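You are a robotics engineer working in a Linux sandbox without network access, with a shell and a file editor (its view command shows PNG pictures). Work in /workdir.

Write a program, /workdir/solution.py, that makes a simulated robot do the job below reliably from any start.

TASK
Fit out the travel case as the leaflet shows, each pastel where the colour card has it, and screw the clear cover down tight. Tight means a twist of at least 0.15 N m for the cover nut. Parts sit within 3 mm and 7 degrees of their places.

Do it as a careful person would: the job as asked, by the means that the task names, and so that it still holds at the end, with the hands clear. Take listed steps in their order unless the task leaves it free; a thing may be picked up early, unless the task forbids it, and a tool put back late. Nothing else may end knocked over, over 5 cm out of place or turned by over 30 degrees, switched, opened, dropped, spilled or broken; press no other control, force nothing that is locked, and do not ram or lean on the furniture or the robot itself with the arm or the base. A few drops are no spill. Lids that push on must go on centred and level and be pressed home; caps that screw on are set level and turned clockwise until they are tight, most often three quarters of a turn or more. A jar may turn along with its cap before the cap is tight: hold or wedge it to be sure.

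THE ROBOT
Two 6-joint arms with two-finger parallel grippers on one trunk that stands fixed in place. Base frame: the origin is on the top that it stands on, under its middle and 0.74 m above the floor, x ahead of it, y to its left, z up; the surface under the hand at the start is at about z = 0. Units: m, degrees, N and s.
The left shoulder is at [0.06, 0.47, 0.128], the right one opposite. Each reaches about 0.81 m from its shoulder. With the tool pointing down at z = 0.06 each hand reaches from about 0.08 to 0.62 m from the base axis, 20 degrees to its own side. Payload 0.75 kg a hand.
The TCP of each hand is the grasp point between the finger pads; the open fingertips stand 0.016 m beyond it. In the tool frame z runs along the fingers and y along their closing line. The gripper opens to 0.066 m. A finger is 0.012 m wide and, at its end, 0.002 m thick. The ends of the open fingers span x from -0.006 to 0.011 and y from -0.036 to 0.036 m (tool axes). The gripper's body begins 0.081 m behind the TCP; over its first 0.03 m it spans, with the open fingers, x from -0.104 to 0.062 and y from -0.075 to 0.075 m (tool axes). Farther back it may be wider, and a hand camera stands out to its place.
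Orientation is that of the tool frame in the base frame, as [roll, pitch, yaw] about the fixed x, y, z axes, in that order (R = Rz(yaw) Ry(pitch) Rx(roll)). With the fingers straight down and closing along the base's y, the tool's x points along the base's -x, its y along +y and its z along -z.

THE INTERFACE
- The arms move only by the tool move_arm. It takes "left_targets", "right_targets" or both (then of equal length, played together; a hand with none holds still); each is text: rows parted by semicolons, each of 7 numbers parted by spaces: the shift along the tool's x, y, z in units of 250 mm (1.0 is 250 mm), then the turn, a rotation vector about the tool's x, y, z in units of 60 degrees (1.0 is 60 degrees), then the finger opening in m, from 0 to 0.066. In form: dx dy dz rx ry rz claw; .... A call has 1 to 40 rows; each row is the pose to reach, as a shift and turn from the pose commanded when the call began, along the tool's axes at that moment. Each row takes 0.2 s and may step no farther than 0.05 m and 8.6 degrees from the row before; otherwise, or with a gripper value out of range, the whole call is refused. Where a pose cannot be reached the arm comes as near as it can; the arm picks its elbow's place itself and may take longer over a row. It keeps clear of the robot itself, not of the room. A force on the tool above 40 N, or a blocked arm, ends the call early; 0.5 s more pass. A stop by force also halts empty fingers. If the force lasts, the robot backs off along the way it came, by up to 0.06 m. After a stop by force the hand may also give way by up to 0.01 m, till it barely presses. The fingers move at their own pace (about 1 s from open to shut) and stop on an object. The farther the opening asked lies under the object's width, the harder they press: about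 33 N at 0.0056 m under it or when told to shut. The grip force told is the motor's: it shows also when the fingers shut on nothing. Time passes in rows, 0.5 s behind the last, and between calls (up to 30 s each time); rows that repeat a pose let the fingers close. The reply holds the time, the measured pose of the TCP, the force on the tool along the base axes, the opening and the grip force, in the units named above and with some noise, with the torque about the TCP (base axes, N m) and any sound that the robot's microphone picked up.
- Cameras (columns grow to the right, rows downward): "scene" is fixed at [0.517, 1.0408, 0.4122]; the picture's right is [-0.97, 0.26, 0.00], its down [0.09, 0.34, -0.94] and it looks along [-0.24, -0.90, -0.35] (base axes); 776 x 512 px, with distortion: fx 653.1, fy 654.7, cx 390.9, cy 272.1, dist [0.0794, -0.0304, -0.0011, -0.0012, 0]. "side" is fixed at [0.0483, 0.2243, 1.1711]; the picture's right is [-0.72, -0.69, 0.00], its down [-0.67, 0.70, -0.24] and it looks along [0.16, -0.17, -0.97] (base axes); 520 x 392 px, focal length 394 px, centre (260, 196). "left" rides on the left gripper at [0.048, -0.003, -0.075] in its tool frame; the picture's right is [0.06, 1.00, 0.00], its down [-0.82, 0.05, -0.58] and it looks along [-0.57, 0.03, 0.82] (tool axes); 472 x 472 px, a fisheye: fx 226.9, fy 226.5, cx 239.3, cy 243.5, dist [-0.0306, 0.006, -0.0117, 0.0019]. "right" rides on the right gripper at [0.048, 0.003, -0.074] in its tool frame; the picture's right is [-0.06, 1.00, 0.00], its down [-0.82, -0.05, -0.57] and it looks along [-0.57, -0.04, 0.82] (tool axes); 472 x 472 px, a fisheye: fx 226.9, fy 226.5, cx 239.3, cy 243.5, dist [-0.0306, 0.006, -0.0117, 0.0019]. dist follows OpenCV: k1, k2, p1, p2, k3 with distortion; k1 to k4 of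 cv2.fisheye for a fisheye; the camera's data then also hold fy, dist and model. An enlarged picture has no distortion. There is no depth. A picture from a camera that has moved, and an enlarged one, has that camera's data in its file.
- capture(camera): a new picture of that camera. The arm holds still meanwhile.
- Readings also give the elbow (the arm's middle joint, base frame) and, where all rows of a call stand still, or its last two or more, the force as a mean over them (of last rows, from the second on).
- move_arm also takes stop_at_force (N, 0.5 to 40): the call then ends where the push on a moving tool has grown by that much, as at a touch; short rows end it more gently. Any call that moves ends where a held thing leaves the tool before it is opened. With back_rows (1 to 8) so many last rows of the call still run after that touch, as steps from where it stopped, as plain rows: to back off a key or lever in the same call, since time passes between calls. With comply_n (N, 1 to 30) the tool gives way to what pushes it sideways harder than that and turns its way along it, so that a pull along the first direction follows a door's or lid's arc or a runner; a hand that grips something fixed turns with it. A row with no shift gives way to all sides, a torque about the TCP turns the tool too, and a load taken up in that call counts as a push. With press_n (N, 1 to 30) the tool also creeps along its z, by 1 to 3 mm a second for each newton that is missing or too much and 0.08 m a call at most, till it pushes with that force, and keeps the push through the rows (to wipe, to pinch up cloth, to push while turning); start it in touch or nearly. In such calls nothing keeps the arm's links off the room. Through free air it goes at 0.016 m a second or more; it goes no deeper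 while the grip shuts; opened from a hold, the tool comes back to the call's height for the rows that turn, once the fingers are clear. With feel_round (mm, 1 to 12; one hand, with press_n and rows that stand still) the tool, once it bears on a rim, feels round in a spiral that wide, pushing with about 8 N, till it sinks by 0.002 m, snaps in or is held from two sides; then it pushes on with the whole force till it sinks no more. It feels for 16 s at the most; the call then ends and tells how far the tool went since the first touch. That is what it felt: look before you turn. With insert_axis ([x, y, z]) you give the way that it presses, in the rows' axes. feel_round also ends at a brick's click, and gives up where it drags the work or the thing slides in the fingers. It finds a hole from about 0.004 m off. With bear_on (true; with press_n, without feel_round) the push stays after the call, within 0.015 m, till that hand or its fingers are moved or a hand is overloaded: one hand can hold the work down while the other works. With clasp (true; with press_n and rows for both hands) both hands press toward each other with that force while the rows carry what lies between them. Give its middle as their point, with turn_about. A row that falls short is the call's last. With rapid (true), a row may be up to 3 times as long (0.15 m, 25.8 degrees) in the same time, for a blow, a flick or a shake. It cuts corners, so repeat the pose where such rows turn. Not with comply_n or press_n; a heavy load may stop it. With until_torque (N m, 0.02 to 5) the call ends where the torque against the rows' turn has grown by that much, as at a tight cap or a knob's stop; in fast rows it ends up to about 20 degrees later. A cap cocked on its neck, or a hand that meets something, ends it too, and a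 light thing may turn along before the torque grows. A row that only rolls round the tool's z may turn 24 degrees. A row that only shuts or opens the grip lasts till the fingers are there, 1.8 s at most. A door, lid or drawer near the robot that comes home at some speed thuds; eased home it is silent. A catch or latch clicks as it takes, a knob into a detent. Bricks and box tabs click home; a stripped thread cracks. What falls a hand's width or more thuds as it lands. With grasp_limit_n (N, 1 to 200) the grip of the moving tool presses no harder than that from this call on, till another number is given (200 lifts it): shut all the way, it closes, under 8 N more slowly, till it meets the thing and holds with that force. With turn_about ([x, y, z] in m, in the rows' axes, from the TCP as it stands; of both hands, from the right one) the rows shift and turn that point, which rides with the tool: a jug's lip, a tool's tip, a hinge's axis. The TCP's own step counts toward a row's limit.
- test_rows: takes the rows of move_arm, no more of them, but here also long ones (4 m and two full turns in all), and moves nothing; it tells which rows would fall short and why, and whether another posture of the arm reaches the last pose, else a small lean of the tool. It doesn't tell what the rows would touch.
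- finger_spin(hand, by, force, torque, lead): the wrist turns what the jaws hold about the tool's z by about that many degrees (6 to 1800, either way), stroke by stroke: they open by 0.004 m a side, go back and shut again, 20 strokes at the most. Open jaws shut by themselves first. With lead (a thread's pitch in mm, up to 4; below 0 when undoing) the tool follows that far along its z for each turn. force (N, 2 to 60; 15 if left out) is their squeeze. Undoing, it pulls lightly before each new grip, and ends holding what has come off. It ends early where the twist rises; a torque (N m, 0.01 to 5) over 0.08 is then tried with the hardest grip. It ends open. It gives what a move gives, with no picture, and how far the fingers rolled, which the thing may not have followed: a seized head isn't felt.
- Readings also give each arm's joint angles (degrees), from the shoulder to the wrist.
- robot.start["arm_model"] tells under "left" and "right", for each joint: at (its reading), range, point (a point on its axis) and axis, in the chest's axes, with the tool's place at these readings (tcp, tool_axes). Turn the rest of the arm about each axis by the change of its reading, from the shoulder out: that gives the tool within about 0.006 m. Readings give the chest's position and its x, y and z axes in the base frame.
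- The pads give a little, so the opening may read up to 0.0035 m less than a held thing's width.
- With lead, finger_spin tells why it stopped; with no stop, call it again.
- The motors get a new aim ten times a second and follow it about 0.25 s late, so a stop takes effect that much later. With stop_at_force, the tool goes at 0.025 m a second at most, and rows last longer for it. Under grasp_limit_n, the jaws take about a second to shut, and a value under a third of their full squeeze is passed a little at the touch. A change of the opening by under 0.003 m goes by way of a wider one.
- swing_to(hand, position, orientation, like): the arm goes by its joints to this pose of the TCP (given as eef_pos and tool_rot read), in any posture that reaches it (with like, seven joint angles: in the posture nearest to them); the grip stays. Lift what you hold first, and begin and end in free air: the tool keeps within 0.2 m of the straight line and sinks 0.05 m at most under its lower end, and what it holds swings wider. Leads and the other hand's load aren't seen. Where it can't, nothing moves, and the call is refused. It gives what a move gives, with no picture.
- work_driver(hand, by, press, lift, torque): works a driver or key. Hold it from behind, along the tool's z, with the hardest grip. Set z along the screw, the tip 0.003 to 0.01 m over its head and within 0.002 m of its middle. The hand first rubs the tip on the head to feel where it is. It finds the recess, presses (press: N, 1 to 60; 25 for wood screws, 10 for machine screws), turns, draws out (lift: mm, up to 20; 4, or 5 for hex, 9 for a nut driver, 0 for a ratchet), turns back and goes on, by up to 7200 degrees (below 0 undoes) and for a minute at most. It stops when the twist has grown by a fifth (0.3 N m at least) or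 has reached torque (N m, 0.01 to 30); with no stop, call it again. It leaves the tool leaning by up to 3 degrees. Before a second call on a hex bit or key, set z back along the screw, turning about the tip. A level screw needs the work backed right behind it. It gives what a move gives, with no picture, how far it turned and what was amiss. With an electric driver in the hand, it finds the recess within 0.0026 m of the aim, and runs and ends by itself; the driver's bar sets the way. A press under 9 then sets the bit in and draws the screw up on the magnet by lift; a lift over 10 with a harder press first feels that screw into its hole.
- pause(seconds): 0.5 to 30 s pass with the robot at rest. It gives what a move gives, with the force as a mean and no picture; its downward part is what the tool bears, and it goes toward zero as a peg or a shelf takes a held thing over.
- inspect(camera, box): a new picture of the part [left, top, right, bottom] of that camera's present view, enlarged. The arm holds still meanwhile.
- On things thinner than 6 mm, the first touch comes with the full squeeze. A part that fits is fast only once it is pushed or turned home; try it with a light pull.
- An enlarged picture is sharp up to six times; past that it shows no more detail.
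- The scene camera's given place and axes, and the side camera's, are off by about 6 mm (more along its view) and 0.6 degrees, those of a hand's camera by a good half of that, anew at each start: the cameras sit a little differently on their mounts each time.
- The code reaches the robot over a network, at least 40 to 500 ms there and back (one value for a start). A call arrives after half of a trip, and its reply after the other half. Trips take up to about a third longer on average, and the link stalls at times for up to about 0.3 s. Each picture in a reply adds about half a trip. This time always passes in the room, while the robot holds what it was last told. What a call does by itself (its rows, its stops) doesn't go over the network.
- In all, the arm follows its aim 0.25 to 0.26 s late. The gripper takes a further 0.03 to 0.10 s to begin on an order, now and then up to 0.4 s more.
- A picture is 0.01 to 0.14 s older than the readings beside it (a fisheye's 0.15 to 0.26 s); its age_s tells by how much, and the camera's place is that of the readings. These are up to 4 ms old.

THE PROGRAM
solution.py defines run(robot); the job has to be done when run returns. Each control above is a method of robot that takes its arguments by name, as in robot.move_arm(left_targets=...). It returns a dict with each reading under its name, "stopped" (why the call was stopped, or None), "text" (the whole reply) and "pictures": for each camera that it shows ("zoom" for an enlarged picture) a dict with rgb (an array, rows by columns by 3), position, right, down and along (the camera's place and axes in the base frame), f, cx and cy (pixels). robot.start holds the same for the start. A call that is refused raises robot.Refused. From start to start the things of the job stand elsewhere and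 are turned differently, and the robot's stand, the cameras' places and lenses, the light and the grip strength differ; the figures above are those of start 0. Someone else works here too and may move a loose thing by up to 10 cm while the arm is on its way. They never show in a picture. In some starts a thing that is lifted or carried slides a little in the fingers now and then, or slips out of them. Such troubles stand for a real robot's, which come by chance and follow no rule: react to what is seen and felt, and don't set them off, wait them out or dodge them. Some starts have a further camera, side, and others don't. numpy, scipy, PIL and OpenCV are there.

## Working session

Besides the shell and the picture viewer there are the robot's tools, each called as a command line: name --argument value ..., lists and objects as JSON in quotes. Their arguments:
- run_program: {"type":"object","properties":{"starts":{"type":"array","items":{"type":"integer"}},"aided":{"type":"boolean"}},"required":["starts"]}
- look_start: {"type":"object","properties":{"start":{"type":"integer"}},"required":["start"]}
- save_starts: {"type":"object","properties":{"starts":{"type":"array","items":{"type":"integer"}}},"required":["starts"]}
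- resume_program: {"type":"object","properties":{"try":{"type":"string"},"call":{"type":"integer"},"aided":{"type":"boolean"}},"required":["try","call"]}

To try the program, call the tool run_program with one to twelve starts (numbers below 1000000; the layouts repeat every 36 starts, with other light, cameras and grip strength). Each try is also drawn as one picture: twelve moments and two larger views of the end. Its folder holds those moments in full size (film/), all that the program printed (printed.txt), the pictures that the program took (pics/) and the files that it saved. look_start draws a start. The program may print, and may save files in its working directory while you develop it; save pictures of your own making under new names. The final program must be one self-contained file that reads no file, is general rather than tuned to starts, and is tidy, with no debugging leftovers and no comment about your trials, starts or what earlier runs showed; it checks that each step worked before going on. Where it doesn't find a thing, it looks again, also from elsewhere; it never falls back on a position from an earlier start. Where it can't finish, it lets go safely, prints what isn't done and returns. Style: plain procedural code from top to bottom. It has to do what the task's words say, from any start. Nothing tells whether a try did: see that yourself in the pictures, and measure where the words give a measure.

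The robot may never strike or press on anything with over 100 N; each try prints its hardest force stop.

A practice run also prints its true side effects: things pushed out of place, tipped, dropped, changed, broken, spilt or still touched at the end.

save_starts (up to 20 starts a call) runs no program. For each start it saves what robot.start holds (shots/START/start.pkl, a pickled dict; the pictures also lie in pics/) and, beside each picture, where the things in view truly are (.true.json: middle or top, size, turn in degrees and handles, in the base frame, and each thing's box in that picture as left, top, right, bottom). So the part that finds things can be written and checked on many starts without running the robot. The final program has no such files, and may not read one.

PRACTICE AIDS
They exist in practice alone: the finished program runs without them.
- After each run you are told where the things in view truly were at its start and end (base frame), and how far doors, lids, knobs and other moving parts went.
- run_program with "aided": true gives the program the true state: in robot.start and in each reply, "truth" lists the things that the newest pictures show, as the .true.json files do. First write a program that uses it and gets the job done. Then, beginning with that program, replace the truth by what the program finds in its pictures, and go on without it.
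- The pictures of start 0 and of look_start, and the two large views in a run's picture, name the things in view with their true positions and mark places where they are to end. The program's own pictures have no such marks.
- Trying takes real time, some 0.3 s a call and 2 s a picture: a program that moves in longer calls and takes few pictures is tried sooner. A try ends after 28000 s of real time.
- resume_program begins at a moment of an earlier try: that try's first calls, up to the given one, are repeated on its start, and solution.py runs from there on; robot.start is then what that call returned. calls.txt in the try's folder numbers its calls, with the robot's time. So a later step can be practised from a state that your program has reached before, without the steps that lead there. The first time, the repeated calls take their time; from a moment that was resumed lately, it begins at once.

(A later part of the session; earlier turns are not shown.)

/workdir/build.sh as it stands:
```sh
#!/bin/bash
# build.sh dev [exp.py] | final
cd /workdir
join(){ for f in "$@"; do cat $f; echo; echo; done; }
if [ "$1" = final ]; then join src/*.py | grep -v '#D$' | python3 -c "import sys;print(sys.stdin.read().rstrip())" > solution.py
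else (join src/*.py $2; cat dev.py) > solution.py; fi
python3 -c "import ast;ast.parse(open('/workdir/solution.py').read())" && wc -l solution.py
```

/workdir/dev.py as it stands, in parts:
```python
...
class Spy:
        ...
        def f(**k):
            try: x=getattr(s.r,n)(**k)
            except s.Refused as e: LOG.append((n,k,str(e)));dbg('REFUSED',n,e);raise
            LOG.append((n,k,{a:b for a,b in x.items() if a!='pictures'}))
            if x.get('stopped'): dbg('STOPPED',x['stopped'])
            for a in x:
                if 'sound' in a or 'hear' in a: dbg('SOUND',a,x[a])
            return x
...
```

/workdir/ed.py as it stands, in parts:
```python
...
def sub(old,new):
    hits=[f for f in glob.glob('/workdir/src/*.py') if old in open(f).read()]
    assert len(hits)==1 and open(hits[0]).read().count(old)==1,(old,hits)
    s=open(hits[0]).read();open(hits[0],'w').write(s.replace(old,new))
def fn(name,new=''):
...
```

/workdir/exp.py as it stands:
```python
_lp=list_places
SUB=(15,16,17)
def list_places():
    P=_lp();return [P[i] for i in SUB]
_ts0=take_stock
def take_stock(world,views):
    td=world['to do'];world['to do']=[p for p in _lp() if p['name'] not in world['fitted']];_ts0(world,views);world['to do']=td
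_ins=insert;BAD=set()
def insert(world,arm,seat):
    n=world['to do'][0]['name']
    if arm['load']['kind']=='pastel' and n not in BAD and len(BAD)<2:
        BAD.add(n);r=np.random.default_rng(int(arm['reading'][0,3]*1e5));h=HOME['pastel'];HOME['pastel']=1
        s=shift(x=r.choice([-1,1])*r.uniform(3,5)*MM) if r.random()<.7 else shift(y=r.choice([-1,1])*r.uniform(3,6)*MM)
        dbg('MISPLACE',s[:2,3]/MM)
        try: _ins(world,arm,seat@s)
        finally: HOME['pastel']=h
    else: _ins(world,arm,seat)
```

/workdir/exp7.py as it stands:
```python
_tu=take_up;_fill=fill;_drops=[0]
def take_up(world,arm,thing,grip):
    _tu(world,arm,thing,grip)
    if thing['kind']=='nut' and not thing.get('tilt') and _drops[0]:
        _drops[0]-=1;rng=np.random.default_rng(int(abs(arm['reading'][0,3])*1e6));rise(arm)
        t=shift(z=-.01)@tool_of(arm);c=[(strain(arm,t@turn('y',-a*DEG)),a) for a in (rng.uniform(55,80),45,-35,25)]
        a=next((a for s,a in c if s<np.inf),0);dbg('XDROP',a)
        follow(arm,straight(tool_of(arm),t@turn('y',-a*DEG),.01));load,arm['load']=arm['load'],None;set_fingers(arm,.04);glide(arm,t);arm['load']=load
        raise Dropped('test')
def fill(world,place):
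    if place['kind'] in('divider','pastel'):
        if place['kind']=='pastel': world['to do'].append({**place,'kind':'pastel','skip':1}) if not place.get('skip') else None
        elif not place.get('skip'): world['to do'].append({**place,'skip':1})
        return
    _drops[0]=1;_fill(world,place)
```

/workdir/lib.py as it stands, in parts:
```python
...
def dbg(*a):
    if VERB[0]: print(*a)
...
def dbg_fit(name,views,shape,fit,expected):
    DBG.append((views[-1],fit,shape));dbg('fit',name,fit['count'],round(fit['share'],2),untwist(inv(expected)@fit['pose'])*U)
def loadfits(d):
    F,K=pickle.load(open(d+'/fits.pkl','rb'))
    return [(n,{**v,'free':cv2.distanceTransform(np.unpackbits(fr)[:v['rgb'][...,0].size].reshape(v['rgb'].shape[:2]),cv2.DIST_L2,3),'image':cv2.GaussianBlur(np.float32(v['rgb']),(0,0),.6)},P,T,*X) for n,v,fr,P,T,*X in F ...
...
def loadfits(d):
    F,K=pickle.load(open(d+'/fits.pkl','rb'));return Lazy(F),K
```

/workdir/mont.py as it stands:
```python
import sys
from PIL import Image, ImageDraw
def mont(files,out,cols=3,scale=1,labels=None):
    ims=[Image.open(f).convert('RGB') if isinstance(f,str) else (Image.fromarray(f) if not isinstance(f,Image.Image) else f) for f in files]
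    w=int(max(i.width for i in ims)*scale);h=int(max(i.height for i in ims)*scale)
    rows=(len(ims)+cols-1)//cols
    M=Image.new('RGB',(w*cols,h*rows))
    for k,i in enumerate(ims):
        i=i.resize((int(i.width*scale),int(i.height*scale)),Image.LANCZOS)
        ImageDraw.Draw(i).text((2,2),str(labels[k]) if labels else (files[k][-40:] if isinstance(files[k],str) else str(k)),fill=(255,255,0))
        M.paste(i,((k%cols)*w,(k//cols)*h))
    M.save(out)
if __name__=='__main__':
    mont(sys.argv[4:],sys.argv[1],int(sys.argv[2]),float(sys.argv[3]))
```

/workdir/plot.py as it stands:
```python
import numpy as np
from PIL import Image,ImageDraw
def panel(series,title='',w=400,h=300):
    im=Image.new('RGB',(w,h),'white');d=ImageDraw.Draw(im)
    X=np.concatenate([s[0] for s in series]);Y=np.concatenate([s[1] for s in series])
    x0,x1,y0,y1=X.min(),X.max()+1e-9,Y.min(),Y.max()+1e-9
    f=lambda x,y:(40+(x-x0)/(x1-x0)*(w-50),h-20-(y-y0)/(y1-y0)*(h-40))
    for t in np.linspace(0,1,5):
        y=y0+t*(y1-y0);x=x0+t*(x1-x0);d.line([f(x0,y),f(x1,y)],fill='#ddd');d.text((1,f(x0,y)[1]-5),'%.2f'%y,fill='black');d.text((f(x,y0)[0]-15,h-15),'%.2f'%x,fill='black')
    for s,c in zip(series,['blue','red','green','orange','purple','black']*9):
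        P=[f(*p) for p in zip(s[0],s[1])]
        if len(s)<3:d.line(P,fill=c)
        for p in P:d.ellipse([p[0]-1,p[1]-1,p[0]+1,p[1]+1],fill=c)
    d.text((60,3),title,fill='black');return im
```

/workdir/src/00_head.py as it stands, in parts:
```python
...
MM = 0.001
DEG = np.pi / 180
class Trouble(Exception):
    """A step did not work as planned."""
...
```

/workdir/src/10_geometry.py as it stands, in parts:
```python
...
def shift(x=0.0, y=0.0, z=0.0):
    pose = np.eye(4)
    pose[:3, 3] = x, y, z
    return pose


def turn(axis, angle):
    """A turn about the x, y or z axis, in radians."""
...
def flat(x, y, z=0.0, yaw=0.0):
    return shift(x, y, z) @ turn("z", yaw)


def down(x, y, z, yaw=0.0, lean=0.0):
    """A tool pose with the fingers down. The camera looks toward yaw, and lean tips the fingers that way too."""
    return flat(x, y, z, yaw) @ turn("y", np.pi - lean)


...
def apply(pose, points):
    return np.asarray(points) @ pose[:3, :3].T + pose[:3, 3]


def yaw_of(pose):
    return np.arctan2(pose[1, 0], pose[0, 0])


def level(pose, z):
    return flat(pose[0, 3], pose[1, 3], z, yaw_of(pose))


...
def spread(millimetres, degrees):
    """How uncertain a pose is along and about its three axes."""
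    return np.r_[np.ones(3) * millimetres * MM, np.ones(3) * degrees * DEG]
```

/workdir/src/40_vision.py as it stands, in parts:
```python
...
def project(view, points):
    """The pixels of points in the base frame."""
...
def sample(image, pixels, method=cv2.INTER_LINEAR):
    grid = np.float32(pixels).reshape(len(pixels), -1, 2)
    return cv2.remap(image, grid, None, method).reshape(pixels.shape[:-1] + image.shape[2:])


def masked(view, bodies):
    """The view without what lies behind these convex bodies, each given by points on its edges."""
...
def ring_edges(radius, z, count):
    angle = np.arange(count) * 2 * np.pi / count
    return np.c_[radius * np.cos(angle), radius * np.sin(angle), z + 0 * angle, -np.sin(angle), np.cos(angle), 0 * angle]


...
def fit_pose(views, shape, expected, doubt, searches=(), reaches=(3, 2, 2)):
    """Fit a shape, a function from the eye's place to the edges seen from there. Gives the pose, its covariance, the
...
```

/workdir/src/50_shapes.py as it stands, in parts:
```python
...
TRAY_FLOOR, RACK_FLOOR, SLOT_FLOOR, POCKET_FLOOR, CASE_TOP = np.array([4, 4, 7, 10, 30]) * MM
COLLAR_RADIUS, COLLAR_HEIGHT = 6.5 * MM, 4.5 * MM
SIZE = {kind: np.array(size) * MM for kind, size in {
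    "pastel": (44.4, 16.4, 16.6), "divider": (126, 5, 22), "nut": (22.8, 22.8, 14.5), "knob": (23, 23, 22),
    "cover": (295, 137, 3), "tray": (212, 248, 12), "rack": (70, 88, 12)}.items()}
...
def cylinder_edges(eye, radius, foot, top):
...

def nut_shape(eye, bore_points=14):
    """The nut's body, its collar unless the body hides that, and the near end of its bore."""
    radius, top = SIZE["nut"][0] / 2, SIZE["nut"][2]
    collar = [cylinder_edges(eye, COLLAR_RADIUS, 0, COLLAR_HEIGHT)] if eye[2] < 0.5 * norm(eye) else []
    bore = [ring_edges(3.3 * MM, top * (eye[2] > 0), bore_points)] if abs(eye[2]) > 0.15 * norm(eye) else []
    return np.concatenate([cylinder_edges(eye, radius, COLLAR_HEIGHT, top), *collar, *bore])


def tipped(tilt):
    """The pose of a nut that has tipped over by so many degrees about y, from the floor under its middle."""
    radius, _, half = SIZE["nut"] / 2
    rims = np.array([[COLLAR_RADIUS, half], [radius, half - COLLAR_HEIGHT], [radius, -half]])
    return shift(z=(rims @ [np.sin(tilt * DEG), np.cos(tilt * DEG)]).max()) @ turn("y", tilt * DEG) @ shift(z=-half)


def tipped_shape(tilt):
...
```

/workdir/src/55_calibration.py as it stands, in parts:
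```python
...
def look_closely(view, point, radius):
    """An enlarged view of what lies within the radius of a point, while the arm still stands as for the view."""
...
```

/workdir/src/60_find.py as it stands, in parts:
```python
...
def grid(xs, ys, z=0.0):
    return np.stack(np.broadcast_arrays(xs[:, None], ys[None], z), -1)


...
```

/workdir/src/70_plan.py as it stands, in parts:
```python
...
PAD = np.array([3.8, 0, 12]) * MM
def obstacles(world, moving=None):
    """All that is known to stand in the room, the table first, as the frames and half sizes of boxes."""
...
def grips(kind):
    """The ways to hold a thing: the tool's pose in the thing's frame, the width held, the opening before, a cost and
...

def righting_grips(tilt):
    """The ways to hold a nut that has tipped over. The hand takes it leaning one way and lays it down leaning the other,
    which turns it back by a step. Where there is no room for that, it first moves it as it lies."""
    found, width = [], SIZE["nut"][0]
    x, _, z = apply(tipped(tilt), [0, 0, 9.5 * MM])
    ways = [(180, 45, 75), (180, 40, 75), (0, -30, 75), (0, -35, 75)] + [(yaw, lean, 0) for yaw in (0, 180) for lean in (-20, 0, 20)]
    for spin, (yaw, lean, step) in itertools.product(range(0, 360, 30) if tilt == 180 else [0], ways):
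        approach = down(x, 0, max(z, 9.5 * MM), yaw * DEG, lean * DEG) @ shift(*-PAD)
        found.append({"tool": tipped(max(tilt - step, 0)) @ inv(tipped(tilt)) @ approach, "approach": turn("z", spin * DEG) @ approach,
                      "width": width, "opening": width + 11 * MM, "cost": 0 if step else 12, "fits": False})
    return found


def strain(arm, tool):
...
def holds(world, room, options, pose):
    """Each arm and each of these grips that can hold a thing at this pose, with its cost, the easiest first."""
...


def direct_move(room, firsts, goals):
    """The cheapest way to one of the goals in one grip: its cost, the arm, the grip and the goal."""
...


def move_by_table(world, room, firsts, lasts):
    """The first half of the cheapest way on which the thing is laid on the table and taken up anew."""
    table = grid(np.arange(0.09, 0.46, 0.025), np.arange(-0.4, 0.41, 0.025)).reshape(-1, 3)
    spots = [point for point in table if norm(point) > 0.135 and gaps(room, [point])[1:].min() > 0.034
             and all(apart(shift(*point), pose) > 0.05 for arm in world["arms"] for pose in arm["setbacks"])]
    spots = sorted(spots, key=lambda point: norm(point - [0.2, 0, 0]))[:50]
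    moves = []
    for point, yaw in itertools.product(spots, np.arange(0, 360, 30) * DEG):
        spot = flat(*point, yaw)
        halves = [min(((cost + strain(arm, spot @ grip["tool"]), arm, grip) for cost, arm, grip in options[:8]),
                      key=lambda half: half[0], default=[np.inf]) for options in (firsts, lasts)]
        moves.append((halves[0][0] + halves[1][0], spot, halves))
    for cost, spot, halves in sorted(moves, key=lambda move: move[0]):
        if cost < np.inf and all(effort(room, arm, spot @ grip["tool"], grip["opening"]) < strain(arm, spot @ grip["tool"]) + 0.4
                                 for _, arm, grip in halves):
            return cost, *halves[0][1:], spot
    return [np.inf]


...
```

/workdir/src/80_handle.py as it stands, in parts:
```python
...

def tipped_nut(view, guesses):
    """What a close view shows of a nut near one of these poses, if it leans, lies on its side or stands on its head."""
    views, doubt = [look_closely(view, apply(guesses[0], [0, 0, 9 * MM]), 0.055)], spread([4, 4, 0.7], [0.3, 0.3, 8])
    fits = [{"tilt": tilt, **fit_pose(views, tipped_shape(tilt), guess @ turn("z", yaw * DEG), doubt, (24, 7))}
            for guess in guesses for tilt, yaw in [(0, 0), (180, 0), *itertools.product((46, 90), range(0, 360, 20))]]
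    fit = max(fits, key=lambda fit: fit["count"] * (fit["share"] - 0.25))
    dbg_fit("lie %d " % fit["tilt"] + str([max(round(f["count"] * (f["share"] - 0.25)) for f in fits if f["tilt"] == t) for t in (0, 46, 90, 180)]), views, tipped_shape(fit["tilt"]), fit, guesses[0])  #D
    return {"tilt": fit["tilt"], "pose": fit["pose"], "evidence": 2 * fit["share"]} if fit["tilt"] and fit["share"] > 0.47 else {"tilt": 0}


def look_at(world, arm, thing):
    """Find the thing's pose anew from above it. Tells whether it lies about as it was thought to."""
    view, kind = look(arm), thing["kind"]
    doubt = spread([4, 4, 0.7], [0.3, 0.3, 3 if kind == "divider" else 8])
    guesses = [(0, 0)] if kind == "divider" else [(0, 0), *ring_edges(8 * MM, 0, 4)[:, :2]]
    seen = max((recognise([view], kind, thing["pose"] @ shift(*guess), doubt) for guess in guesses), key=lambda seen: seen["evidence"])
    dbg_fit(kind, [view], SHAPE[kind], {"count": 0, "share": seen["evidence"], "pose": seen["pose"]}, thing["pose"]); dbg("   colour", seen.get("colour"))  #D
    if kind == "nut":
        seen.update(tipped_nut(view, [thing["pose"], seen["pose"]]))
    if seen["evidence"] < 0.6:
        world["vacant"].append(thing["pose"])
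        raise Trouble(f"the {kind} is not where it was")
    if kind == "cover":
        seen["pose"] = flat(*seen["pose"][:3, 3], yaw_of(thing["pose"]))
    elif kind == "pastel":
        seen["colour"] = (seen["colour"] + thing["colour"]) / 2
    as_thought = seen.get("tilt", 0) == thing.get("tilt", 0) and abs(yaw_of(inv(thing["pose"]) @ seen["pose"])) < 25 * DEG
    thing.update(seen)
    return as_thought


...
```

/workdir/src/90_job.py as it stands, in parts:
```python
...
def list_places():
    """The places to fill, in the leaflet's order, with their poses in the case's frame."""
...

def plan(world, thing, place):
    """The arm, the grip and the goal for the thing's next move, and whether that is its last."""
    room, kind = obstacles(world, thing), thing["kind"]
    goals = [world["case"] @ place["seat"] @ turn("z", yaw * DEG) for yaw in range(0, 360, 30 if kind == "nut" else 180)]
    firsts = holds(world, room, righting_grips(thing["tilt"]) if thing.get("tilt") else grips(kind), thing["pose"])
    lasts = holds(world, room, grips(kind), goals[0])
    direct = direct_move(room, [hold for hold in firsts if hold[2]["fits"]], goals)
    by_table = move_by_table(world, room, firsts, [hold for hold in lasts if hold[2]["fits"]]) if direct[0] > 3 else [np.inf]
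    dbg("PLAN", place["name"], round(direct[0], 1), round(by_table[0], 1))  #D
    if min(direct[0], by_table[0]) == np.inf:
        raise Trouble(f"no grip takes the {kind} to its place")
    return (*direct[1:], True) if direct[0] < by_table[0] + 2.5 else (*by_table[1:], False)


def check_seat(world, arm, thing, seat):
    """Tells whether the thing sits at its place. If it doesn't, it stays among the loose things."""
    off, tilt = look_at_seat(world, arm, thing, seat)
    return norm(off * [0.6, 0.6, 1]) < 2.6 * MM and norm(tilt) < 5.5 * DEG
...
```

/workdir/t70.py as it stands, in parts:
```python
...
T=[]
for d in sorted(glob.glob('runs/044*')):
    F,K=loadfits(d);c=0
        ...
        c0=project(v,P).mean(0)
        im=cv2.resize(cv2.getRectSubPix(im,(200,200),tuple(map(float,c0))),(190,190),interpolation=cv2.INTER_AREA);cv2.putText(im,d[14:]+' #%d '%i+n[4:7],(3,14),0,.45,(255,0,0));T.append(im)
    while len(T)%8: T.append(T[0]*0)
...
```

View /workdir/o.png

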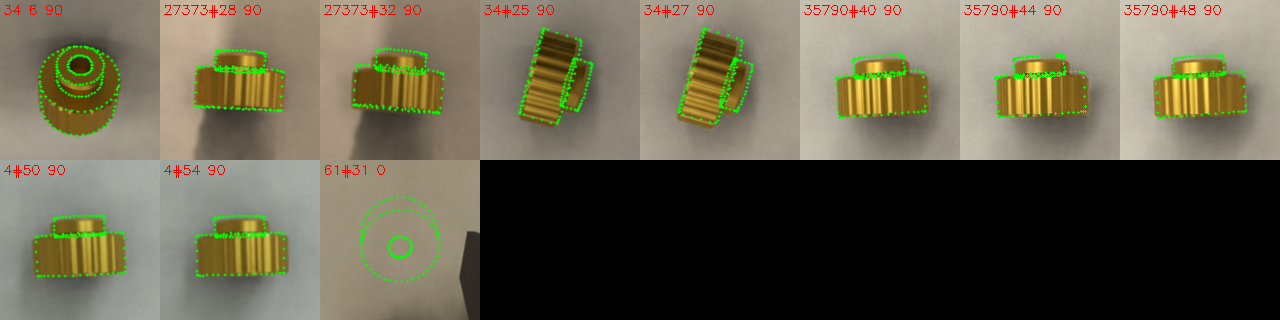

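```bash
cd /workdir && cat ed.py && python3 - <<'E'
from ed import *
fn('tipped_nut','''def tipped_nut(view, guess):
    """What a close view shows of a nut near this pose, if it leans, lies on its side or stands on its head. Each way
    to lie is judged by its edges and by how much brass its outline takes in."""
    view, fits = look_closely(view, apply(guess, NUT_MIDDLE), 0.055), []
    yellow = np.log((view["image"][..., 1] + 8) / (view["image"][..., 2] + 8))
    brass = np.tanh(8 * (yellow - np.median(yellow) - 0.4)) * (view["free"] > 0)
    for tilt, yaw in [(0, 0), (0, 90), (180, 0), *itertools.product((46, 90), range(0, 360, 20))]:
        middle = apply(tipped(tilt), NUT_MIDDLE)
        spots = grid(*guess[:2, 3:] + np.arange(-30, 31) * MM, guess[2, 3] + middle[2])
        depth = ndimage.gaussian_filter(sample(brass, project(view, spots)), 7, mode="constant", cval=-1)
        expected = flat(*spots.reshape(-1, 3)[depth.argmax()], yaw_of(guess) + yaw * DEG) @ shift(*-middle)
        fit = fit_pose([view], tipped_shape(tilt), expected, spread([2, 2, 0.7], [0.3, 0.3, 8]), (10,))
        parts = [np.r_[ring_edges(radius, foot, 24), ring_edges(radius, top, 24)][:, :3] for radius, foot, top in (NUT_COLLAR, NUT_BODY)]
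        taken_in = brass[masked(view, [apply(fit["pose"] @ tipped(tilt), part) for part in parts])["free"] == 0].sum()
        fits.append({**fit, "tilt": tilt, "merit": fit["count"] * (fit["share"] - 0.25) * max(taken_in, 0) ** 4})
    fit = max(fits, key=lambda fit: fit["merit"])
    dbg_fit("lie %d " % fit["tilt"] + str([round(100 * max(f["merit"] for f in fits if f["tilt"] == t) / (fit["merit"] + 1)) for t in (0, 46, 90, 180)]), [view], tipped_shape(fit["tilt"]), fit, guess)  #D
    return {"tilt": fit["tilt"], "pose": fit["pose"], "evidence": 2 * fit["share"]} if fit["tilt"] and fit["share"] > 0.38 else {"tilt": 0}
''')
sub('seen.update(tipped_nut(view, [thing["pose"], seen["pose"]]))','seen.update(tipped_nut(view, thing["pose"] if thing.get("tilt") else seen["pose"]))')
sub('COLLAR_RADIUS, COLLAR_HEIGHT = 6.5 * MM, 4.5 * MM\n','NUT_COLLAR, NUT_BODY, NUT_MIDDLE = np.array([(6.5, 0, 4.5), (11.4, 4.5, 14.5), (0, 0, 9.5)]) * MM\n')
fn('nut_shape','''def nut_shape(eye, bore_points=14):
    """The nut's body, its collar unless the body hides that, and the near end of its bore."""
    collar = [cylinder_edges(eye, *NUT_COLLAR)] if eye[2] < 0.5 * norm(eye) else []
    bore = [ring_edges(3.3 * MM, SIZE["nut"][2] * (eye[2] > 0), bore_points)] if abs(eye[2]) > 0.15 * norm(eye) else []
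    return np.concatenate([cylinder_edges(eye, *NUT_BODY), *collar, *bore])
''')
fn('tipped','''def tipped(tilt):
    """The pose of a nut that has tipped over by so many degrees about y, from the floor under its middle."""
    turned = turn("y", tilt * DEG) @ shift(z=-SIZE["nut"][2] / 2)
    rims = [(radius, 0, z) for radius, *ends in (NUT_COLLAR, NUT_BODY) for z in ends]
    return shift(z=-apply(turned, rims)[:, 2].min()) @ turned
''')
fn('righting_grips','''def righting_grips(tilt):
    """The ways to hold a nut that has tipped over. The hand takes it leaning one way and lays it down leaning the other,
    which turns it back by a step. Where there is no room for that, it first moves it as it lies."""
    ways = [(180, 45, 75), (180, 40, 75), (0, -30, 75), (0, -35, 75)]
    ways += [(yaw, lean, 0) for yaw in range(0, 360, 90 if tilt == 90 else 180) for lean in (-20, 0, 20)]
    found, (x, _, z) = [], apply(tipped(tilt), NUT_MIDDLE)
    for spin, (yaw, lean, step) in itertools.product(range(0, 360, 30) if tilt == 180 else [0], ways):
        middle, width = (0, SIZE["nut"][2]) if yaw % 180 else (x, SIZE["nut"][0])
        approach = down(middle, 0, max(z, 9.5 * MM), yaw * DEG, lean * DEG) @ shift(*-PAD)
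        found.append({"tool": tipped(max(tilt - step, 0)) @ inv(tipped(tilt)) @ approach, "approach": turn("z", spin * DEG) @ approach,
                      "width": width, "opening": width + 11 * MM, "cost": 0 if step else 12 + yaw % 180 / 30, "fits": False})
    return found
''')
fn('plan','''def plan(world, thing, place):
    """The arm, the grip and the goal for the thing's next move, and whether that is its last."""
    room, kind = obstacles(world, thing), thing["kind"]
    goals = [world["case"] @ place["seat"] @ turn("z", yaw * DEG) for yaw in range(0, 360, 30 if kind == "nut" else 180)]
    if thing.get("tilt"):
        firsts = holds(world, room, righting_grips(thing["tilt"]), thing["pose"])
        seconds = [(grip["cost"], arm, {**grip, "tool": grip["approach"]}) for grip in righting_grips(90) for arm in world["arms"]]
    else:
        firsts = holds(world, room, grips(kind), thing["pose"])
        seconds = [hold for hold in holds(world, room, grips(kind), goals[0]) if hold[2]["fits"]]
    direct = direct_move(room, [hold for hold in firsts if hold[2]["fits"]], goals)
    by_table = move_by_table(world, room, firsts, seconds) if direct[0] > 3 else [np.inf]
    dbg("PLAN", place["name"], round(direct[0], 1), round(by_table[0], 1))  #D
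    if min(direct[0], by_table[0]) == np.inf:
        raise Trouble(f"no grip takes the {kind} to its place")
    return (*direct[1:], True) if direct[0] < by_table[0] + 2.5 else (*by_table[1:], False)
''')
sub('def move_by_table(world, room, firsts, lasts):','def move_by_table(world, room, firsts, seconds):')
sub('for options in (firsts, lasts)]','for options in (firsts, seconds)]')
E
cat > t74.py <<'E'
from lib import *
import lib
rng=np.random.default_rng(int(sys.argv[1]))
D=pickle.load(open('lie.pkl','rb'));W=[];bad=[]
def fatv(v): return {**v,'free':cv2.distanceTransform(np.uint8(v['free']),cv2.DIST_L2,3),'image':cv2.GaussianBlur(np.float32(v['rgb']),(0,0),.6)}
names=[];lib.dbg_fit=lambda n,*a:names.append(n)
for n,t,v,p in D:
    v=fatv(v);lib.look_closely=lambda *a:v;r=tipped_nut(v,level(p,p[2,3])@turn('z',rng.uniform(0,6.3))@shift(.008))
    if r['tilt']!=t or t%180 and abs(yaw_of(inv(p)@r['pose']))>.3: bad.append((n,t,r['tilt']))
    if t==0: W.append(max(eval(names[-1].split(' ',2)[2])[1:]))
print(bad,sorted(W)[-8:],len(W))
E
cat > t75.py <<'E'
from lib import *
for s,i in((34,25),(61,41),(61,37),(4,48),(27373,26)):
    F,K=loadfits('runs/044_start%d'%s);w,V=K['stock'][-1];p=F[i][3]
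    if s==34:p=p@turn('z',np.pi)
    w['loose']=[t for t in w['loose'] if t['kind']!='nut'];nut={'kind':'nut','pose':level(p,0),'tilt':int(F[i][0].split()[1])};w['loose'].append(nut);pl=list_places()[-1]
    for k in range(5):
        try: arm,g,goal,last=plan(w,nut,pl)
        except Trouble as e: print(s,e);break
        print(s,nut['tilt'],nut['pose'][:2,3]/MM,round(yaw_of(nut['pose'])/DEG),arm['name'],g['cost'],g['width'],last)
        if last: break
        nut['pose']=goal
        if g['cost']==0 and nut['tilt']: nut['tilt']-=90
E
export OMP_NUM_THREADS=1; python3 t74.py 3 & python3 t75.py; wait
```

```text
import re,glob
def sub(old,new):
    hits=[f for f in glob.glob('/workdir/src/*.py') if old in open(f).read()]
    assert len(hits)==1 and open(hits[0]).read().count(old)==1,(old,hits)
    s=open(hits[0]).read();open(hits[0],'w').write(s.replace(old,new))
def fn(name,new=''):
    "replace (or delete) a top-level function"
    for f in glob.glob('/workdir/src/*.py'):
        s=open(f).read();m=re.search(r'^def %s\(.*?(?=^\S|\Z)'%name,s.replace('def %s('%name,'def %s('%name),re.S|re.M)
        if m:
            tail='\n\n\n' if m.end()<len(s) else '\n'
            out=s[:m.start()]+(new.strip('\n')+tail if new else '')+s[m.end():]
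            open(f,'w').write(out.rstrip('\n')+'\n');return
    raise KeyError(name)
34 90 [ 33.82 313.17] 167 left 15.0 0.0145 False
34 90 [ 90. 275.] -120 left 0 0.0228 False
34 0 [140. 300.] 30 left 0.0 0.0228 True
61 90 [ 97.81 195.25] 90 left 12.0 0.0228 False
61 90 [140. -50.] 90 right 0 0.0228 False
61 0 [ 115. -275.] -30 right 0.0 0.0228 True
61 180 [ 167.37 -121.79] 1 right 0 0.0228 False
61 90 [ 140. -300.] -30 right 0 0.0228 False
61 0 [215.   0.] -30 left 0.0 0.0228 True
4 90 [ 92.41 195.56] 91 left 12.0 0.0228 False
4 90 [ 140. -100.] 90 right 0 0.0228 False
4 0 [ 140. -300.] -30 right 0.0 0.0228 True
27373 90 [105.84 279.03] 72 left 12.0 0.0228 False
27373 90 [165. -50.] 90 right 0 0.0228 False
27373 0 [265. -25.] -30 right 0.0 0.0228 True
[('27373#28', 90, 90), ('27373#32', 90, 90), ('34#25', 90, 90), ('34#27', 90, 90), ('35790#40', 90, 90), ('35790#44', 90, 90), ('35790#48', 90, 90), ('4#50', 90, 90), ('4#54', 90, 90), ('61#31', 46, 0)] [34, 37, 38, 40, 42, 43, 48, 56] 45
```

```bash
cd /workdir && ./build.sh dev exp7.py
```

```text
1739 solution.py
```

run_program --starts '[35790,27373,61,34,4,9,22,29]'

```text
start 35790: the program ran to its end; ended at 936 s after 488 calls; force stops 0; side effects: none; picture: runs/045_start35790/film.png
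truly, at the start (base frame, m): case divider middle [0.196, 0.0, 0.015], turned 0.0 degrees; case divider middle [0.23, 0.0, 0.015], turned 0.0 degrees; case divider middle [0.264, 0.0, 0.015], turned 0.0 degrees; yellow half stick middle [0.425, -0.325, 0.012], turned -77.0 degrees; orange half stick middle [0.421, -0.524, 0.008], turned -35.0 degrees; red half stick middle [0.204, -0.145, 0.008], turned 17.0 degrees; pink half stick middle [0.512, -0.176, 0.008], turned 42.0 degrees; purple half stick middle [0.358, -0.404, 0.012], turned -105.0 degrees; blue half stick middle [0.526, -0.254, 0.008], turned -90.0 degrees; teal half stick middle [0.539, -0.465, 0.008], turned 98.0 degrees; green half stick middle [0.501, -0.351, 0.008], turned 111.0 degrees; brown half stick middle [0.174, -0.204, 0.008], turned 93.0 degrees; white half stick middle [0.381, -0.249, 0.012], turned -88.0 degrees; grey half stick middle [0.371, -0.312, 0.012], turned -74.0 degrees; black half stick middle [0.264, -0.404, 0.012], turned 80.0 degrees; clear case cover middle [0.268, 0.294, 0.011], turned 168.0 degrees
truly, at the end (base frame, m): case divider middle [0.196, 0.0, 0.015], turned 0.0 degrees; case divider middle [0.23, 0.0, 0.015], turned 0.0 degrees; case divider middle [0.264, 0.0, 0.015], turned 0.0 degrees; yellow half stick middle [0.425, -0.325, 0.012], turned -77.0 degrees; orange half stick middle [0.421, -0.524, 0.008], turned -35.0 degrees; red half stick middle [0.204, -0.145, 0.008], turned 17.0 degrees; pink half stick middle [0.512, -0.176, 0.008], turned 42.0 degrees; purple half stick middle [0.358, -0.404, 0.012], turned -105.0 degrees; blue half stick middle [0.526, -0.254, 0.008], turned -90.0 degrees; teal half stick middle [0.539, -0.465, 0.008],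 turned 98.0 degrees; green half stick middle [0.501, -0.351, 0.008], turned 111.0 degrees; brown half stick middle [0.174, -0.204, 0.008], turned 93.0 degrees; white half stick middle [0.381, -0.249, 0.012], turned -88.0 degrees; grey half stick middle [0.371, -0.312, 0.012], turned -74.0 degrees; black half stick middle [0.264, -0.404, 0.012], turned 80.0 degrees; clear case cover middle [0.386, 0.001, 0.041], turned -91.0 degrees

start 27373: the program ran to its end; ended at 1288 s after 652 calls; force stops 0; side effects: none; picture: runs/045_start27373/film.png
truly, at the start (base frame, m): case divider middle [0.196, 0.1, 0.015], turned 0.0 degrees; case divider middle [0.23, 0.1, 0.015], turned 0.0 degrees; case divider middle [0.264, 0.1, 0.015], turned 0.0 degrees; yellow half stick middle [0.492, -0.248, 0.008], turned -100.0 degrees; orange half stick middle [0.207, -0.149, 0.008], turned -14.0 degrees; red half stick middle [0.505, 0.025, 0.008], turned -157.0 degrees; pink half stick middle [0.335, -0.131, 0.012], turned 163.0 degrees; purple half stick middle [0.156, -0.349, 0.008], turned -156.0 degrees; blue half stick middle [0.493, -0.131, 0.008], turned -104.0 degrees; teal half stick middle [0.504, -0.392, 0.008], turned -8.0 degrees; green half stick middle [0.413, -0.305, 0.012], turned 156.0 degrees; brown half stick middle [0.434, -0.382, 0.008], turned -83.0 degrees; white half stick middle [0.099, -0.038, 0.008], turned 121.0 degrees; grey half stick middle [0.129, -0.119, 0.008], turned -28.0 degrees; black half stick middle [0.322, -0.413, 0.008], turned -11.0 degrees; clear case cover middle [0.371, 0.482, 0.011], turned -100.0 degrees
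truly, at the end (base frame, m): case divider middle [0.196, 0.1, 0.015], turned 0.0 degrees; case divider middle [0.23, 0.1, 0.015], turned 0.0 degrees; case divider middle [0.264, 0.1, 0.015], turned 0.0 degrees; yellow half stick middle [0.492, -0.248, 0.008], turned -100.0 degrees; orange half stick middle [0.207, -0.149, 0.008], turned -14.0 degrees; red half stick middle [0.505, 0.025, 0.008], turned -157.0 degrees; pink half stick middle [0.335, -0.131, 0.012], turned 163.0 degrees; purple half stick middle [0.156, -0.349, 0.008], turned -156.0 degrees; blue half stick middle [0.493, -0.131, 0.008], turned -104.0 degrees; teal half stick middle [0.504, -0.392, 0.008], turned -8.0 degrees; green half stick middle [0.413, -0.305, 0.012], turned 156.0 degrees; brown half stick middle [0.434, -0.382, 0.008], turned -83.0 degrees; white half stick middle [0.099, -0.038, 0.008], turned 121.0 degrees; grey half stick middle [0.129, -0.119, 0.008], turned -28.0 degrees; black half stick middle [0.322, -0.413, 0.008], turned -11.0 degrees; clear case cover middle [0.385, 0.099, 0.041], turned -91.0 degrees

start 61: the program ran to its end; ended at 1049 s after 466 calls; force stops 0; side effects: none; picture: runs/045_start61/film.png
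truly, at the start (base frame, m): case divider middle [0.146, 0.15, 0.015], turned 0.0 degrees; case divider middle [0.18, 0.15, 0.015], turned 0.0 degrees; case divider middle [0.214, 0.15, 0.015], turned 0.0 degrees; yellow half stick middle [0.446, 0.106, 0.008], turned 70.0 degrees; orange half stick middle [0.081, -0.326, 0.008], turned -112.0 degrees; red half stick middle [0.238, -0.168, 0.012], turned 30.0 degrees; pink half stick middle [0.338, -0.344, 0.008], turned -81.0 degrees; purple half stick middle [0.431, -0.203, 0.008], turned 52.0 degrees; blue half stick middle [0.224, -0.257, 0.012], turned -77.0 degrees; teal half stick middle [0.344, -0.202, 0.012], turned -26.0 degrees; green half stick middle [0.318, -0.067, 0.012], turned 117.0 degrees; brown half stick middle [0.454, -0.042, 0.008], turned 139.0 degrees; white half stick middle [0.46, -0.296, 0.008], turned 131.0 degrees; grey half stick middle [0.182, 0.061, 0.008], turned -173.0 degrees; black half stick middle [0.125, -0.177, 0.008], turned -110.0 degrees; clear case cover middle [0.251, 0.533, 0.011], turned -67.0 degrees
truly, at the end (base frame, m): case divider middle [0.146, 0.15, 0.015], turned 0.0 degrees; case divider middle [0.18, 0.15, 0.015], turned 0.0 degrees; case divider middle [0.214, 0.15, 0.015], turned 0.0 degrees; yellow half stick middle [0.446, 0.106, 0.008], turned 70.0 degrees; orange half stick middle [0.081, -0.326, 0.008], turned -112.0 degrees; red half stick middle [0.238, -0.168, 0.012], turned 30.0 degrees; pink half stick middle [0.338, -0.344, 0.008], turned -81.0 degrees; purple half stick middle [0.431, -0.203, 0.008], turned 52.0 degrees; blue half stick middle [0.224, -0.257, 0.012], turned -77.0 degrees; teal half stick middle [0.344, -0.202, 0.012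], turned -26.0 degrees; green half stick middle [0.318, -0.067, 0.012], turned 117.0 degrees; brown half stick middle [0.454, -0.042, 0.008], turned 139.0 degrees; white half stick middle [0.46, -0.296, 0.008], turned 131.0 degrees; grey half stick middle [0.182, 0.061, 0.008], turned -173.0 degrees; black half stick middle [0.125, -0.177, 0.008], turned -110.0 degrees; clear case cover middle [0.336, 0.151, 0.041], turned -90.0 degrees

start 34: the program ran to its end; ended at 971 s after 458 calls; force stops 0; side effects: none; picture: runs/045_start34/film.png
truly, at the start (base frame, m): case divider middle [0.146, 0.1, 0.015], turned 0.0 degrees; case divider middle [0.18, 0.1, 0.015], turned 0.0 degrees; case divider middle [0.214, 0.1, 0.015], turned 0.0 degrees; yellow half stick middle [0.212, -0.137, 0.012], turned 44.0 degrees; orange half stick middle [0.461, 0.017, 0.008], turned 56.0 degrees; red half stick middle [0.238, -0.424, 0.008], turned -38.0 degrees; pink half stick middle [0.006, -0.268, 0.008], turned 8.0 degrees; purple half stick middle [-0.009, -0.132, 0.008], turned -172.0 degrees; blue half stick middle [0.12, -0.028, 0.008], turned -90.0 degrees; teal half stick middle [0.134, -0.286, 0.008], turned 144.0 degrees; green half stick middle [0.444, -0.07, 0.008], turned 114.0 degrees; brown half stick middle [0.363, -0.169, 0.012], turned -171.0 degrees; white half stick middle [0.349, -0.239, 0.012], turned -25.0 degrees; grey half stick middle [0.1, -0.128, 0.008], turned -105.0 degrees; black half stick middle [0.334, -0.305, 0.012], turned 47.0 degrees; clear case cover middle [0.229, 0.443, 0.011], turned 98.0 degrees
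truly, at the end (base frame, m): case divider middle [0.146, 0.1, 0.015], turned 0.0 degrees; case divider middle [0.18, 0.1, 0.015], turned 0.0 degrees; case divider middle [0.214, 0.1, 0.015], turned 0.0 degrees; yellow half stick middle [0.212, -0.137, 0.012], turned 44.0 degrees; orange half stick middle [0.461, 0.017, 0.008], turned 56.0 degrees; red half stick middle [0.238, -0.424, 0.008], turned -38.0 degrees; pink half stick middle [0.006, -0.268, 0.008], turned 8.0 degrees; purple half stick middle [-0.009, -0.132, 0.008], turned -172.0 degrees; blue half stick middle [0.12, -0.028, 0.008], turned -90.0 degrees; teal half stick middle [0.134, -0.286, 0.008], turned 144.0 degrees; green half stick middle [0.444, -0.07, 0.008], turned 114.0 degrees; brown half stick middle [0.363, -0.169, 0.012], turned -171.0 degrees; white half stick middle [0.349, -0.239, 0.012], turned -25.0 degrees; grey half stick middle [0.1, -0.128, 0.008], turned -105.0 degrees; black half stick middle [0.334, -0.305, 0.012], turned 47.0 degrees; clear case cover middle [0.336, 0.1, 0.041], turned 89.0 degrees

start 4: the program ran to its end; ended at 1260 s after 632 calls; force stops 0; side effects: none; picture: runs/045_start4/film.png
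truly, at the start (base frame, m): case divider middle [0.146, 0.15, 0.015], turned 0.0 degrees; case divider middle [0.18, 0.15, 0.015], turned 0.0 degrees; case divider middle [0.214, 0.15, 0.015], turned 0.0 degrees; yellow half stick middle [0.14, 0.048, 0.008], turned 91.0 degrees; orange half stick middle [0.436, -0.124, 0.008], turned 1.0 degrees; red half stick middle [0.213, -0.188, 0.012], turned 85.0 degrees; pink half stick middle [0.086, -0.164, 0.008], turned 136.0 degrees; purple half stick middle [0.074, 0.033, 0.008], turned 79.0 degrees; blue half stick middle [0.588, -0.254, 0.008], turned 130.0 degrees; teal half stick middle [0.346, -0.027, 0.008], turned 0.0 degrees; green half stick middle [-0.005, 0.1, 0.008], turned -74.0 degrees; brown half stick middle [0.236, -0.353, 0.008], turned -47.0 degrees; white half stick middle [0.366, -0.348, 0.008], turned 175.0 degrees; grey half stick middle [0.173, -0.165, 0.008], turned -89.0 degrees; black half stick middle [0.221, -0.118, 0.012], turned 142.0 degrees; clear case cover middle [0.276, 0.482, 0.011], turned -2.0 degrees
truly, at the end (base frame, m): case divider middle [0.146, 0.15, 0.015], turned 0.0 degrees; case divider middle [0.18, 0.15, 0.015], turned 0.0 degrees; case divider middle [0.214, 0.15, 0.015], turned 0.0 degrees; yellow half stick middle [0.14, 0.048, 0.008], turned 91.0 degrees; orange half stick middle [0.436, -0.124, 0.008], turned 1.0 degrees; red half stick middle [0.212, -0.189, 0.012], turned 85.0 degrees; pink half stick middle [0.086, -0.164, 0.008], turned 136.0 degrees; purple half stick middle [0.074, 0.033, 0.008], turned 79.0 degrees; blue half stick middle [0.588, -0.254, 0.008], turned 130.0 degrees; teal half stick middle [0.346, -0.027, 0.008], turned 0.0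 degrees; green half stick middle [-0.005, 0.1, 0.008], turned -74.0 degrees; brown half stick middle [0.236, -0.353, 0.008], turned -47.0 degrees; white half stick middle [0.366, -0.348, 0.008], turned 175.0 degrees; grey half stick middle [0.173, -0.165, 0.008], turned -89.0 degrees; black half stick middle [0.22, -0.119, 0.012], turned 142.0 degrees; clear case cover middle [0.335, 0.15, 0.041], turned -90.0 degrees

start 9: the program ran to its end; ended at 1218 s after 534 calls; force stops 0; side effects: none; picture: runs/045_start9/film.png
truly, at the start (base frame, m): case divider middle [0.146, 0.1, 0.015], turned 0.0 degrees; case divider middle [0.18, 0.1, 0.015], turned 0.0 degrees; case divider middle [0.214, 0.1, 0.015], turned 0.0 degrees; yellow half stick middle [0.423, -0.38, 0.008], turned 153.0 degrees; orange half stick middle [0.271, -0.27, 0.012], turned 103.0 degrees; red half stick middle [0.258, -0.198, 0.012], turned -93.0 degrees; pink half stick middle [0.069, -0.11, 0.008], turned -139.0 degrees; purple half stick middle [0.36, -0.238, 0.012], turned -104.0 degrees; blue half stick middle [0.047, -0.23, 0.008], turned 40.0 degrees; teal half stick middle [0.353, -0.408, 0.008], turned -80.0 degrees; green half stick middle [0.164, -0.068, 0.008], turned -170.0 degrees; brown half stick middle [0.37, -0.142, 0.012], turned -71.0 degrees; white half stick middle [0.282, -0.406, 0.008], turned 25.0 degrees; grey half stick middle [0.464, -0.099, 0.008], turned 12.0 degrees; black half stick middle [0.447, -0.19, 0.008], turned 20.0 degrees; clear case cover middle [0.32, 0.363, 0.011], turned -172.0 degrees
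truly, at the end (base frame, m): case divider middle [0.146, 0.1, 0.015], turned 0.0 degrees; case divider middle [0.18, 0.1, 0.015], turned 0.0 degrees; case divider middle [0.214, 0.1, 0.015], turned 0.0 degrees; yellow half stick middle [0.423, -0.38, 0.008], turned 153.0 degrees; orange half stick middle [0.271, -0.27, 0.012], turned 103.0 degrees; red half stick middle [0.258, -0.198, 0.012], turned -93.0 degrees; pink half stick middle [0.069, -0.11, 0.008], turned -139.0 degrees; purple half stick middle [0.36, -0.238, 0.012], turned -104.0 degrees; blue half stick middle [0.047, -0.23, 0.008], turned 40.0 degrees; teal half stick middle [0.353, -0.408, 0.008], turned -80.0 degrees; green half stick middle [0.164, -0.068, 0.008], turned -170.0 degrees; brown half stick middle [0.37, -0.142, 0.012], turned -71.0 degrees; white half stick middle [0.282, -0.406, 0.008], turned 25.0 degrees; grey half stick middle [0.464, -0.099, 0.008], turned 12.0 degrees; black half stick middle [0.447, -0.19, 0.008], turned 20.0 degrees; clear case cover middle [0.336, 0.099, 0.041], turned -90.0 degrees

start 22: the program ran to its end; ended at 841 s after 402 calls; force stops 0; side effects: none; picture: runs/045_start22/film.png
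truly, at the start (base frame, m): case divider middle [0.146, 0.15, 0.015], turned 0.0 degrees; case divider middle [0.18, 0.15, 0.015], turned 0.0 degrees; case divider middle [0.214, 0.15, 0.015], turned 0.0 degrees; yellow half stick middle [0.315, -0.089, 0.012], turned -94.0 degrees; orange half stick middle [0.449, -0.03, 0.008], turned 94.0 degrees; red half stick middle [0.469, 0.078, 0.008], turned -170.0 degrees; pink half stick middle [0.348, -0.346, 0.008], turned 127.0 degrees; purple half stick middle [0.144, 0.009, 0.008], turned -57.0 degrees; blue half stick middle [0.309, -0.148, 0.012], turned -127.0 degrees; teal half stick middle [0.202, -0.353, 0.008], turned 97.0 degrees; green half stick middle [0.156, -0.261, 0.008], turned 177.0 degrees; brown half stick middle [0.078, -0.136, 0.008], turned -56.0 degrees; white half stick middle [0.433, -0.266, 0.008], turned 108.0 degrees; grey half stick middle [0.077, 0.182, 0.008], turned -132.0 degrees; black half stick middle [0.367, -0.209, 0.012], turned 55.0 degrees; clear case cover middle [0.326, 0.532, 0.011], turned -87.0 degrees
truly, at the end (base frame, m): case divider middle [0.146, 0.15, 0.015], turned 0.0 degrees; case divider middle [0.18, 0.15, 0.015], turned 0.0 degrees; case divider middle [0.214, 0.15, 0.015], turned 0.0 degrees; yellow half stick middle [0.315, -0.089, 0.012], turned -94.0 degrees; orange half stick middle [0.449, -0.03, 0.008], turned 94.0 degrees; red half stick middle [0.469, 0.078, 0.008], turned -170.0 degrees; pink half stick middle [0.348, -0.346, 0.008], turned 127.0 degrees; purple half stick middle [0.144, 0.009, 0.008], turned -57.0 degrees; blue half stick middle [0.309, -0.148, 0.012], turned -127.0 degrees; teal half stick middle [0.202, -0.353, 0.008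], turned 97.0 degrees; green half stick middle [0.156, -0.261, 0.008], turned 177.0 degrees; brown half stick middle [0.078, -0.136, 0.008], turned -56.0 degrees; white half stick middle [0.433, -0.266, 0.008], turned 108.0 degrees; grey half stick middle [0.077, 0.182, 0.008], turned -132.0 degrees; black half stick middle [0.367, -0.209, 0.012], turned 55.0 degrees; clear case cover middle [0.335, 0.149, 0.041], turned -90.0 degrees

start 29: the program ran to its end; ended at 815 s after 519 calls; force stops 0; side effects: none; picture: runs/045_start29/film.png
truly, at the start (base frame, m): case divider middle [0.196, 0.1, 0.015], turned 0.0 degrees; case divider middle [0.23, 0.1, 0.015], turned 0.0 degrees; case divider middle [0.264, 0.1, 0.015], turned 0.0 degrees; yellow half stick middle [0.079, -0.091, 0.008], turned -54.0 degrees; orange half stick middle [0.396, -0.343, 0.008], turned -1.0 degrees; red half stick middle [0.415, -0.155, 0.012], turned 20.0 degrees; pink half stick middle [0.124, -0.272, 0.008], turned -116.0 degrees; purple half stick middle [0.335, -0.299, 0.012], turned -53.0 degrees; blue half stick middle [0.328, -0.436, 0.008], turned 113.0 degrees; teal half stick middle [0.191, -0.353, 0.008], turned -142.0 degrees; green half stick middle [0.225, -0.123, 0.008], turned 106.0 degrees; brown half stick middle [0.293, -0.106, 0.012], turned 32.0 degrees; white half stick middle [0.33, -0.209, 0.012], turned 42.0 degrees; grey half stick middle [0.501, -0.373, 0.008], turned -113.0 degrees; black half stick middle [0.507, -0.192, 0.008], turned -91.0 degrees; clear case cover middle [0.375, 0.459, 0.011], turned -122.0 degrees
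truly, at the end (base frame, m): case divider middle [0.196, 0.1, 0.015], turned 0.0 degrees; case divider middle [0.23, 0.1, 0.015], turned 0.0 degrees; case divider middle [0.264, 0.1, 0.015], turned 0.0 degrees; yellow half stick middle [0.079, -0.091, 0.008], turned -54.0 degrees; orange half stick middle [0.396, -0.343, 0.008], turned -1.0 degrees; red half stick middle [0.415, -0.155, 0.012], turned 20.0 degrees; pink half stick middle [0.124, -0.272, 0.008], turned -116.0 degrees; purple half stick middle [0.335, -0.299, 0.012], turned -53.0 degrees; blue half stick middle [0.328, -0.436, 0.008], turned 113.0 degrees; teal half stick middle [0.191, -0.353, 0.008], turned -142.0 degrees; green half stick middle [0.225, -0.123, 0.008], turned 106.0 degrees; brown half stick middle [0.293, -0.106, 0.012], turned 32.0 degrees; white half stick middle [0.33, -0.209, 0.012], turned 42.0 degrees; grey half stick middle [0.501, -0.373, 0.008], turned -113.0 degrees; black half stick middle [0.507, -0.192, 0.008], turned -91.0 degrees; clear case cover middle [0.385, 0.099, 0.041], turned -90.0 degrees
Stopped: no grip takes the nut to its place. Not done: nut 1, nut 2, divider 1, divider 2, divider 3, pastel 1 of bay 1, pastel 2 of bay 1, pastel 3 of bay 1, pastel 1 of bay 2, pastel 2 of bay 2, pastel 3 of bay 2, pastel 1 of bay 3, pastel 2 of bay 3, pastel 3 of bay 3, pastel 1 of bay 4, pastel 2 of bay 4, pastel 3 of bay 4.
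```

```bash
cd /workdir; for s in 35790 27373 61 34 4 9 22; do echo == $s; grep -a 'lie \|TROUBLE\|TWISTS\|SEAT nut' runs/045_start$s/dbg.txt | awk '/ lie /{printf "L%s ",$4} /TROUBLE/&&!/otherwise/{printf "[%s %s %s %s] ",$3,$4,$5,$6} /TWISTS/{printf "T%s ",$4} /SEAT/{printf "SEAT; "}'; echo; done; grep -a 'PLAN\|lie \|TROUBLE\|XDROP\|DROPPED' runs/045_start29/dbg.txt | cut -c1-120 | head -20
sed -i "s/runs\/044\*/runs\/045_start29/;s/(200,200)/(400,400)/" t70.py; python3 t70.py
```

```text
== 35790
L0 [test   ] L0 T0.2 T0.18 T0.24 T0.24 T0.26 SEAT; L0 [test   ] L0 L0 T0.2 T0.2 T0.24 T0.25 T0.27 SEAT; 
== 27373
L0 [test   ] L0 T0.03 T0.14 T0.22 T0.24 T0.26 SEAT; L0 [test   ] L180 L180 [the nut slipped out] L180 L0 L180 L180 L90 L90 L0 L0 L0 T0.17 T0.24 T0.23 T0.24 T0.24 T0.25 SEAT; 
== 61
L0 [test   ] L0 T0.21 T0.2 T0.28 SEAT; L0 [test   ] L180 L180 L90 L90 L0 L0 T0.25 T0.25 T0.26 SEAT; 
== 34
[the cover is not] L0 [test   ] L0 T0.26 SEAT; L0 [test   ] L180 L180 L90 L90 L0 L0 T0.28 SEAT; 
== 4
L0 [test   ] L0 L0 [dropped in insert 0.15353298626590015] [the nut slipped out] L180 L180 L90 L90 L0 L0 T0.26 SEAT; L0 [the nut slipped out] L90 [the fingers missed the] L90 L90 L90 [the nut is not] L90 L90 L0 L0 T0.26 SEAT; 
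== 9
L0 [test   ] L0 T0.28 SEAT; L0 [test   ] [no grip takes the] [no grip takes the] [no grip takes the] [no grip takes the] [no grip takes the] L0 L0 T0.29 SEAT; 
== 22
[the cover is not] L0 [test   ] L0 T0.26 SEAT; L0 [test   ] L0 T0.21 T0.26 SEAT; 
47 PLAN the cover 0.1 inf
84 PLAN nut 1 0.4 inf
87 fit#22 lie 0 [100, 34, 33, 22] 105 0.87 [ 0.18  0.05  0.47  0.11 -0.01 88.06]
97 XDROP -35
100 TROUBLE test
100 DROPPED [172.42 243.37  61.75] [171.61 244.14  -0.61] 0.0406
135 PLAN nut 1 inf inf
135 TROUBLE no grip takes the nut to its place
167 PLAN nut 1 inf inf
167 TROUBLE no grip takes the nut to its place
199 PLAN nut 1 inf inf
199 TROUBLE no grip takes the nut to its place
231 PLAN nut 1 inf inf
231 TROUBLE no grip takes the nut to its place
263 PLAN nut 1 inf inf
263 TROUBLE no grip takes the nut to its place
295 PLAN nut 1 inf inf
295 TROUBLE no grip takes the nut to its place
327 PLAN nut 1 inf inf
327 TROUBLE no grip takes the nut to its placeTraceback (most recent call last):
  File "/workdir/t70.py", line 14, in <module>
    cv2.imwrite('o.png',np.vstack([np.hstack(T[i:i+8]) for i in range(0,len(T),8)])[...,::-1])
                        ~~~~~~~~~^^^^^^^^^^^^^^^^^^^^^^^^^^^^^^^^^^^^^^^^^^^^^^^^^^
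    return _nx.concatenate(arrs, 0, dtype=dtype, casting=casting)
           ~~~~~~~~~~~~~~~^^^^^^^^^^^^^^^^^^^^^^^^^^^^^^^^^^^^^^^
ValueError: need at least one array to concatenate
```

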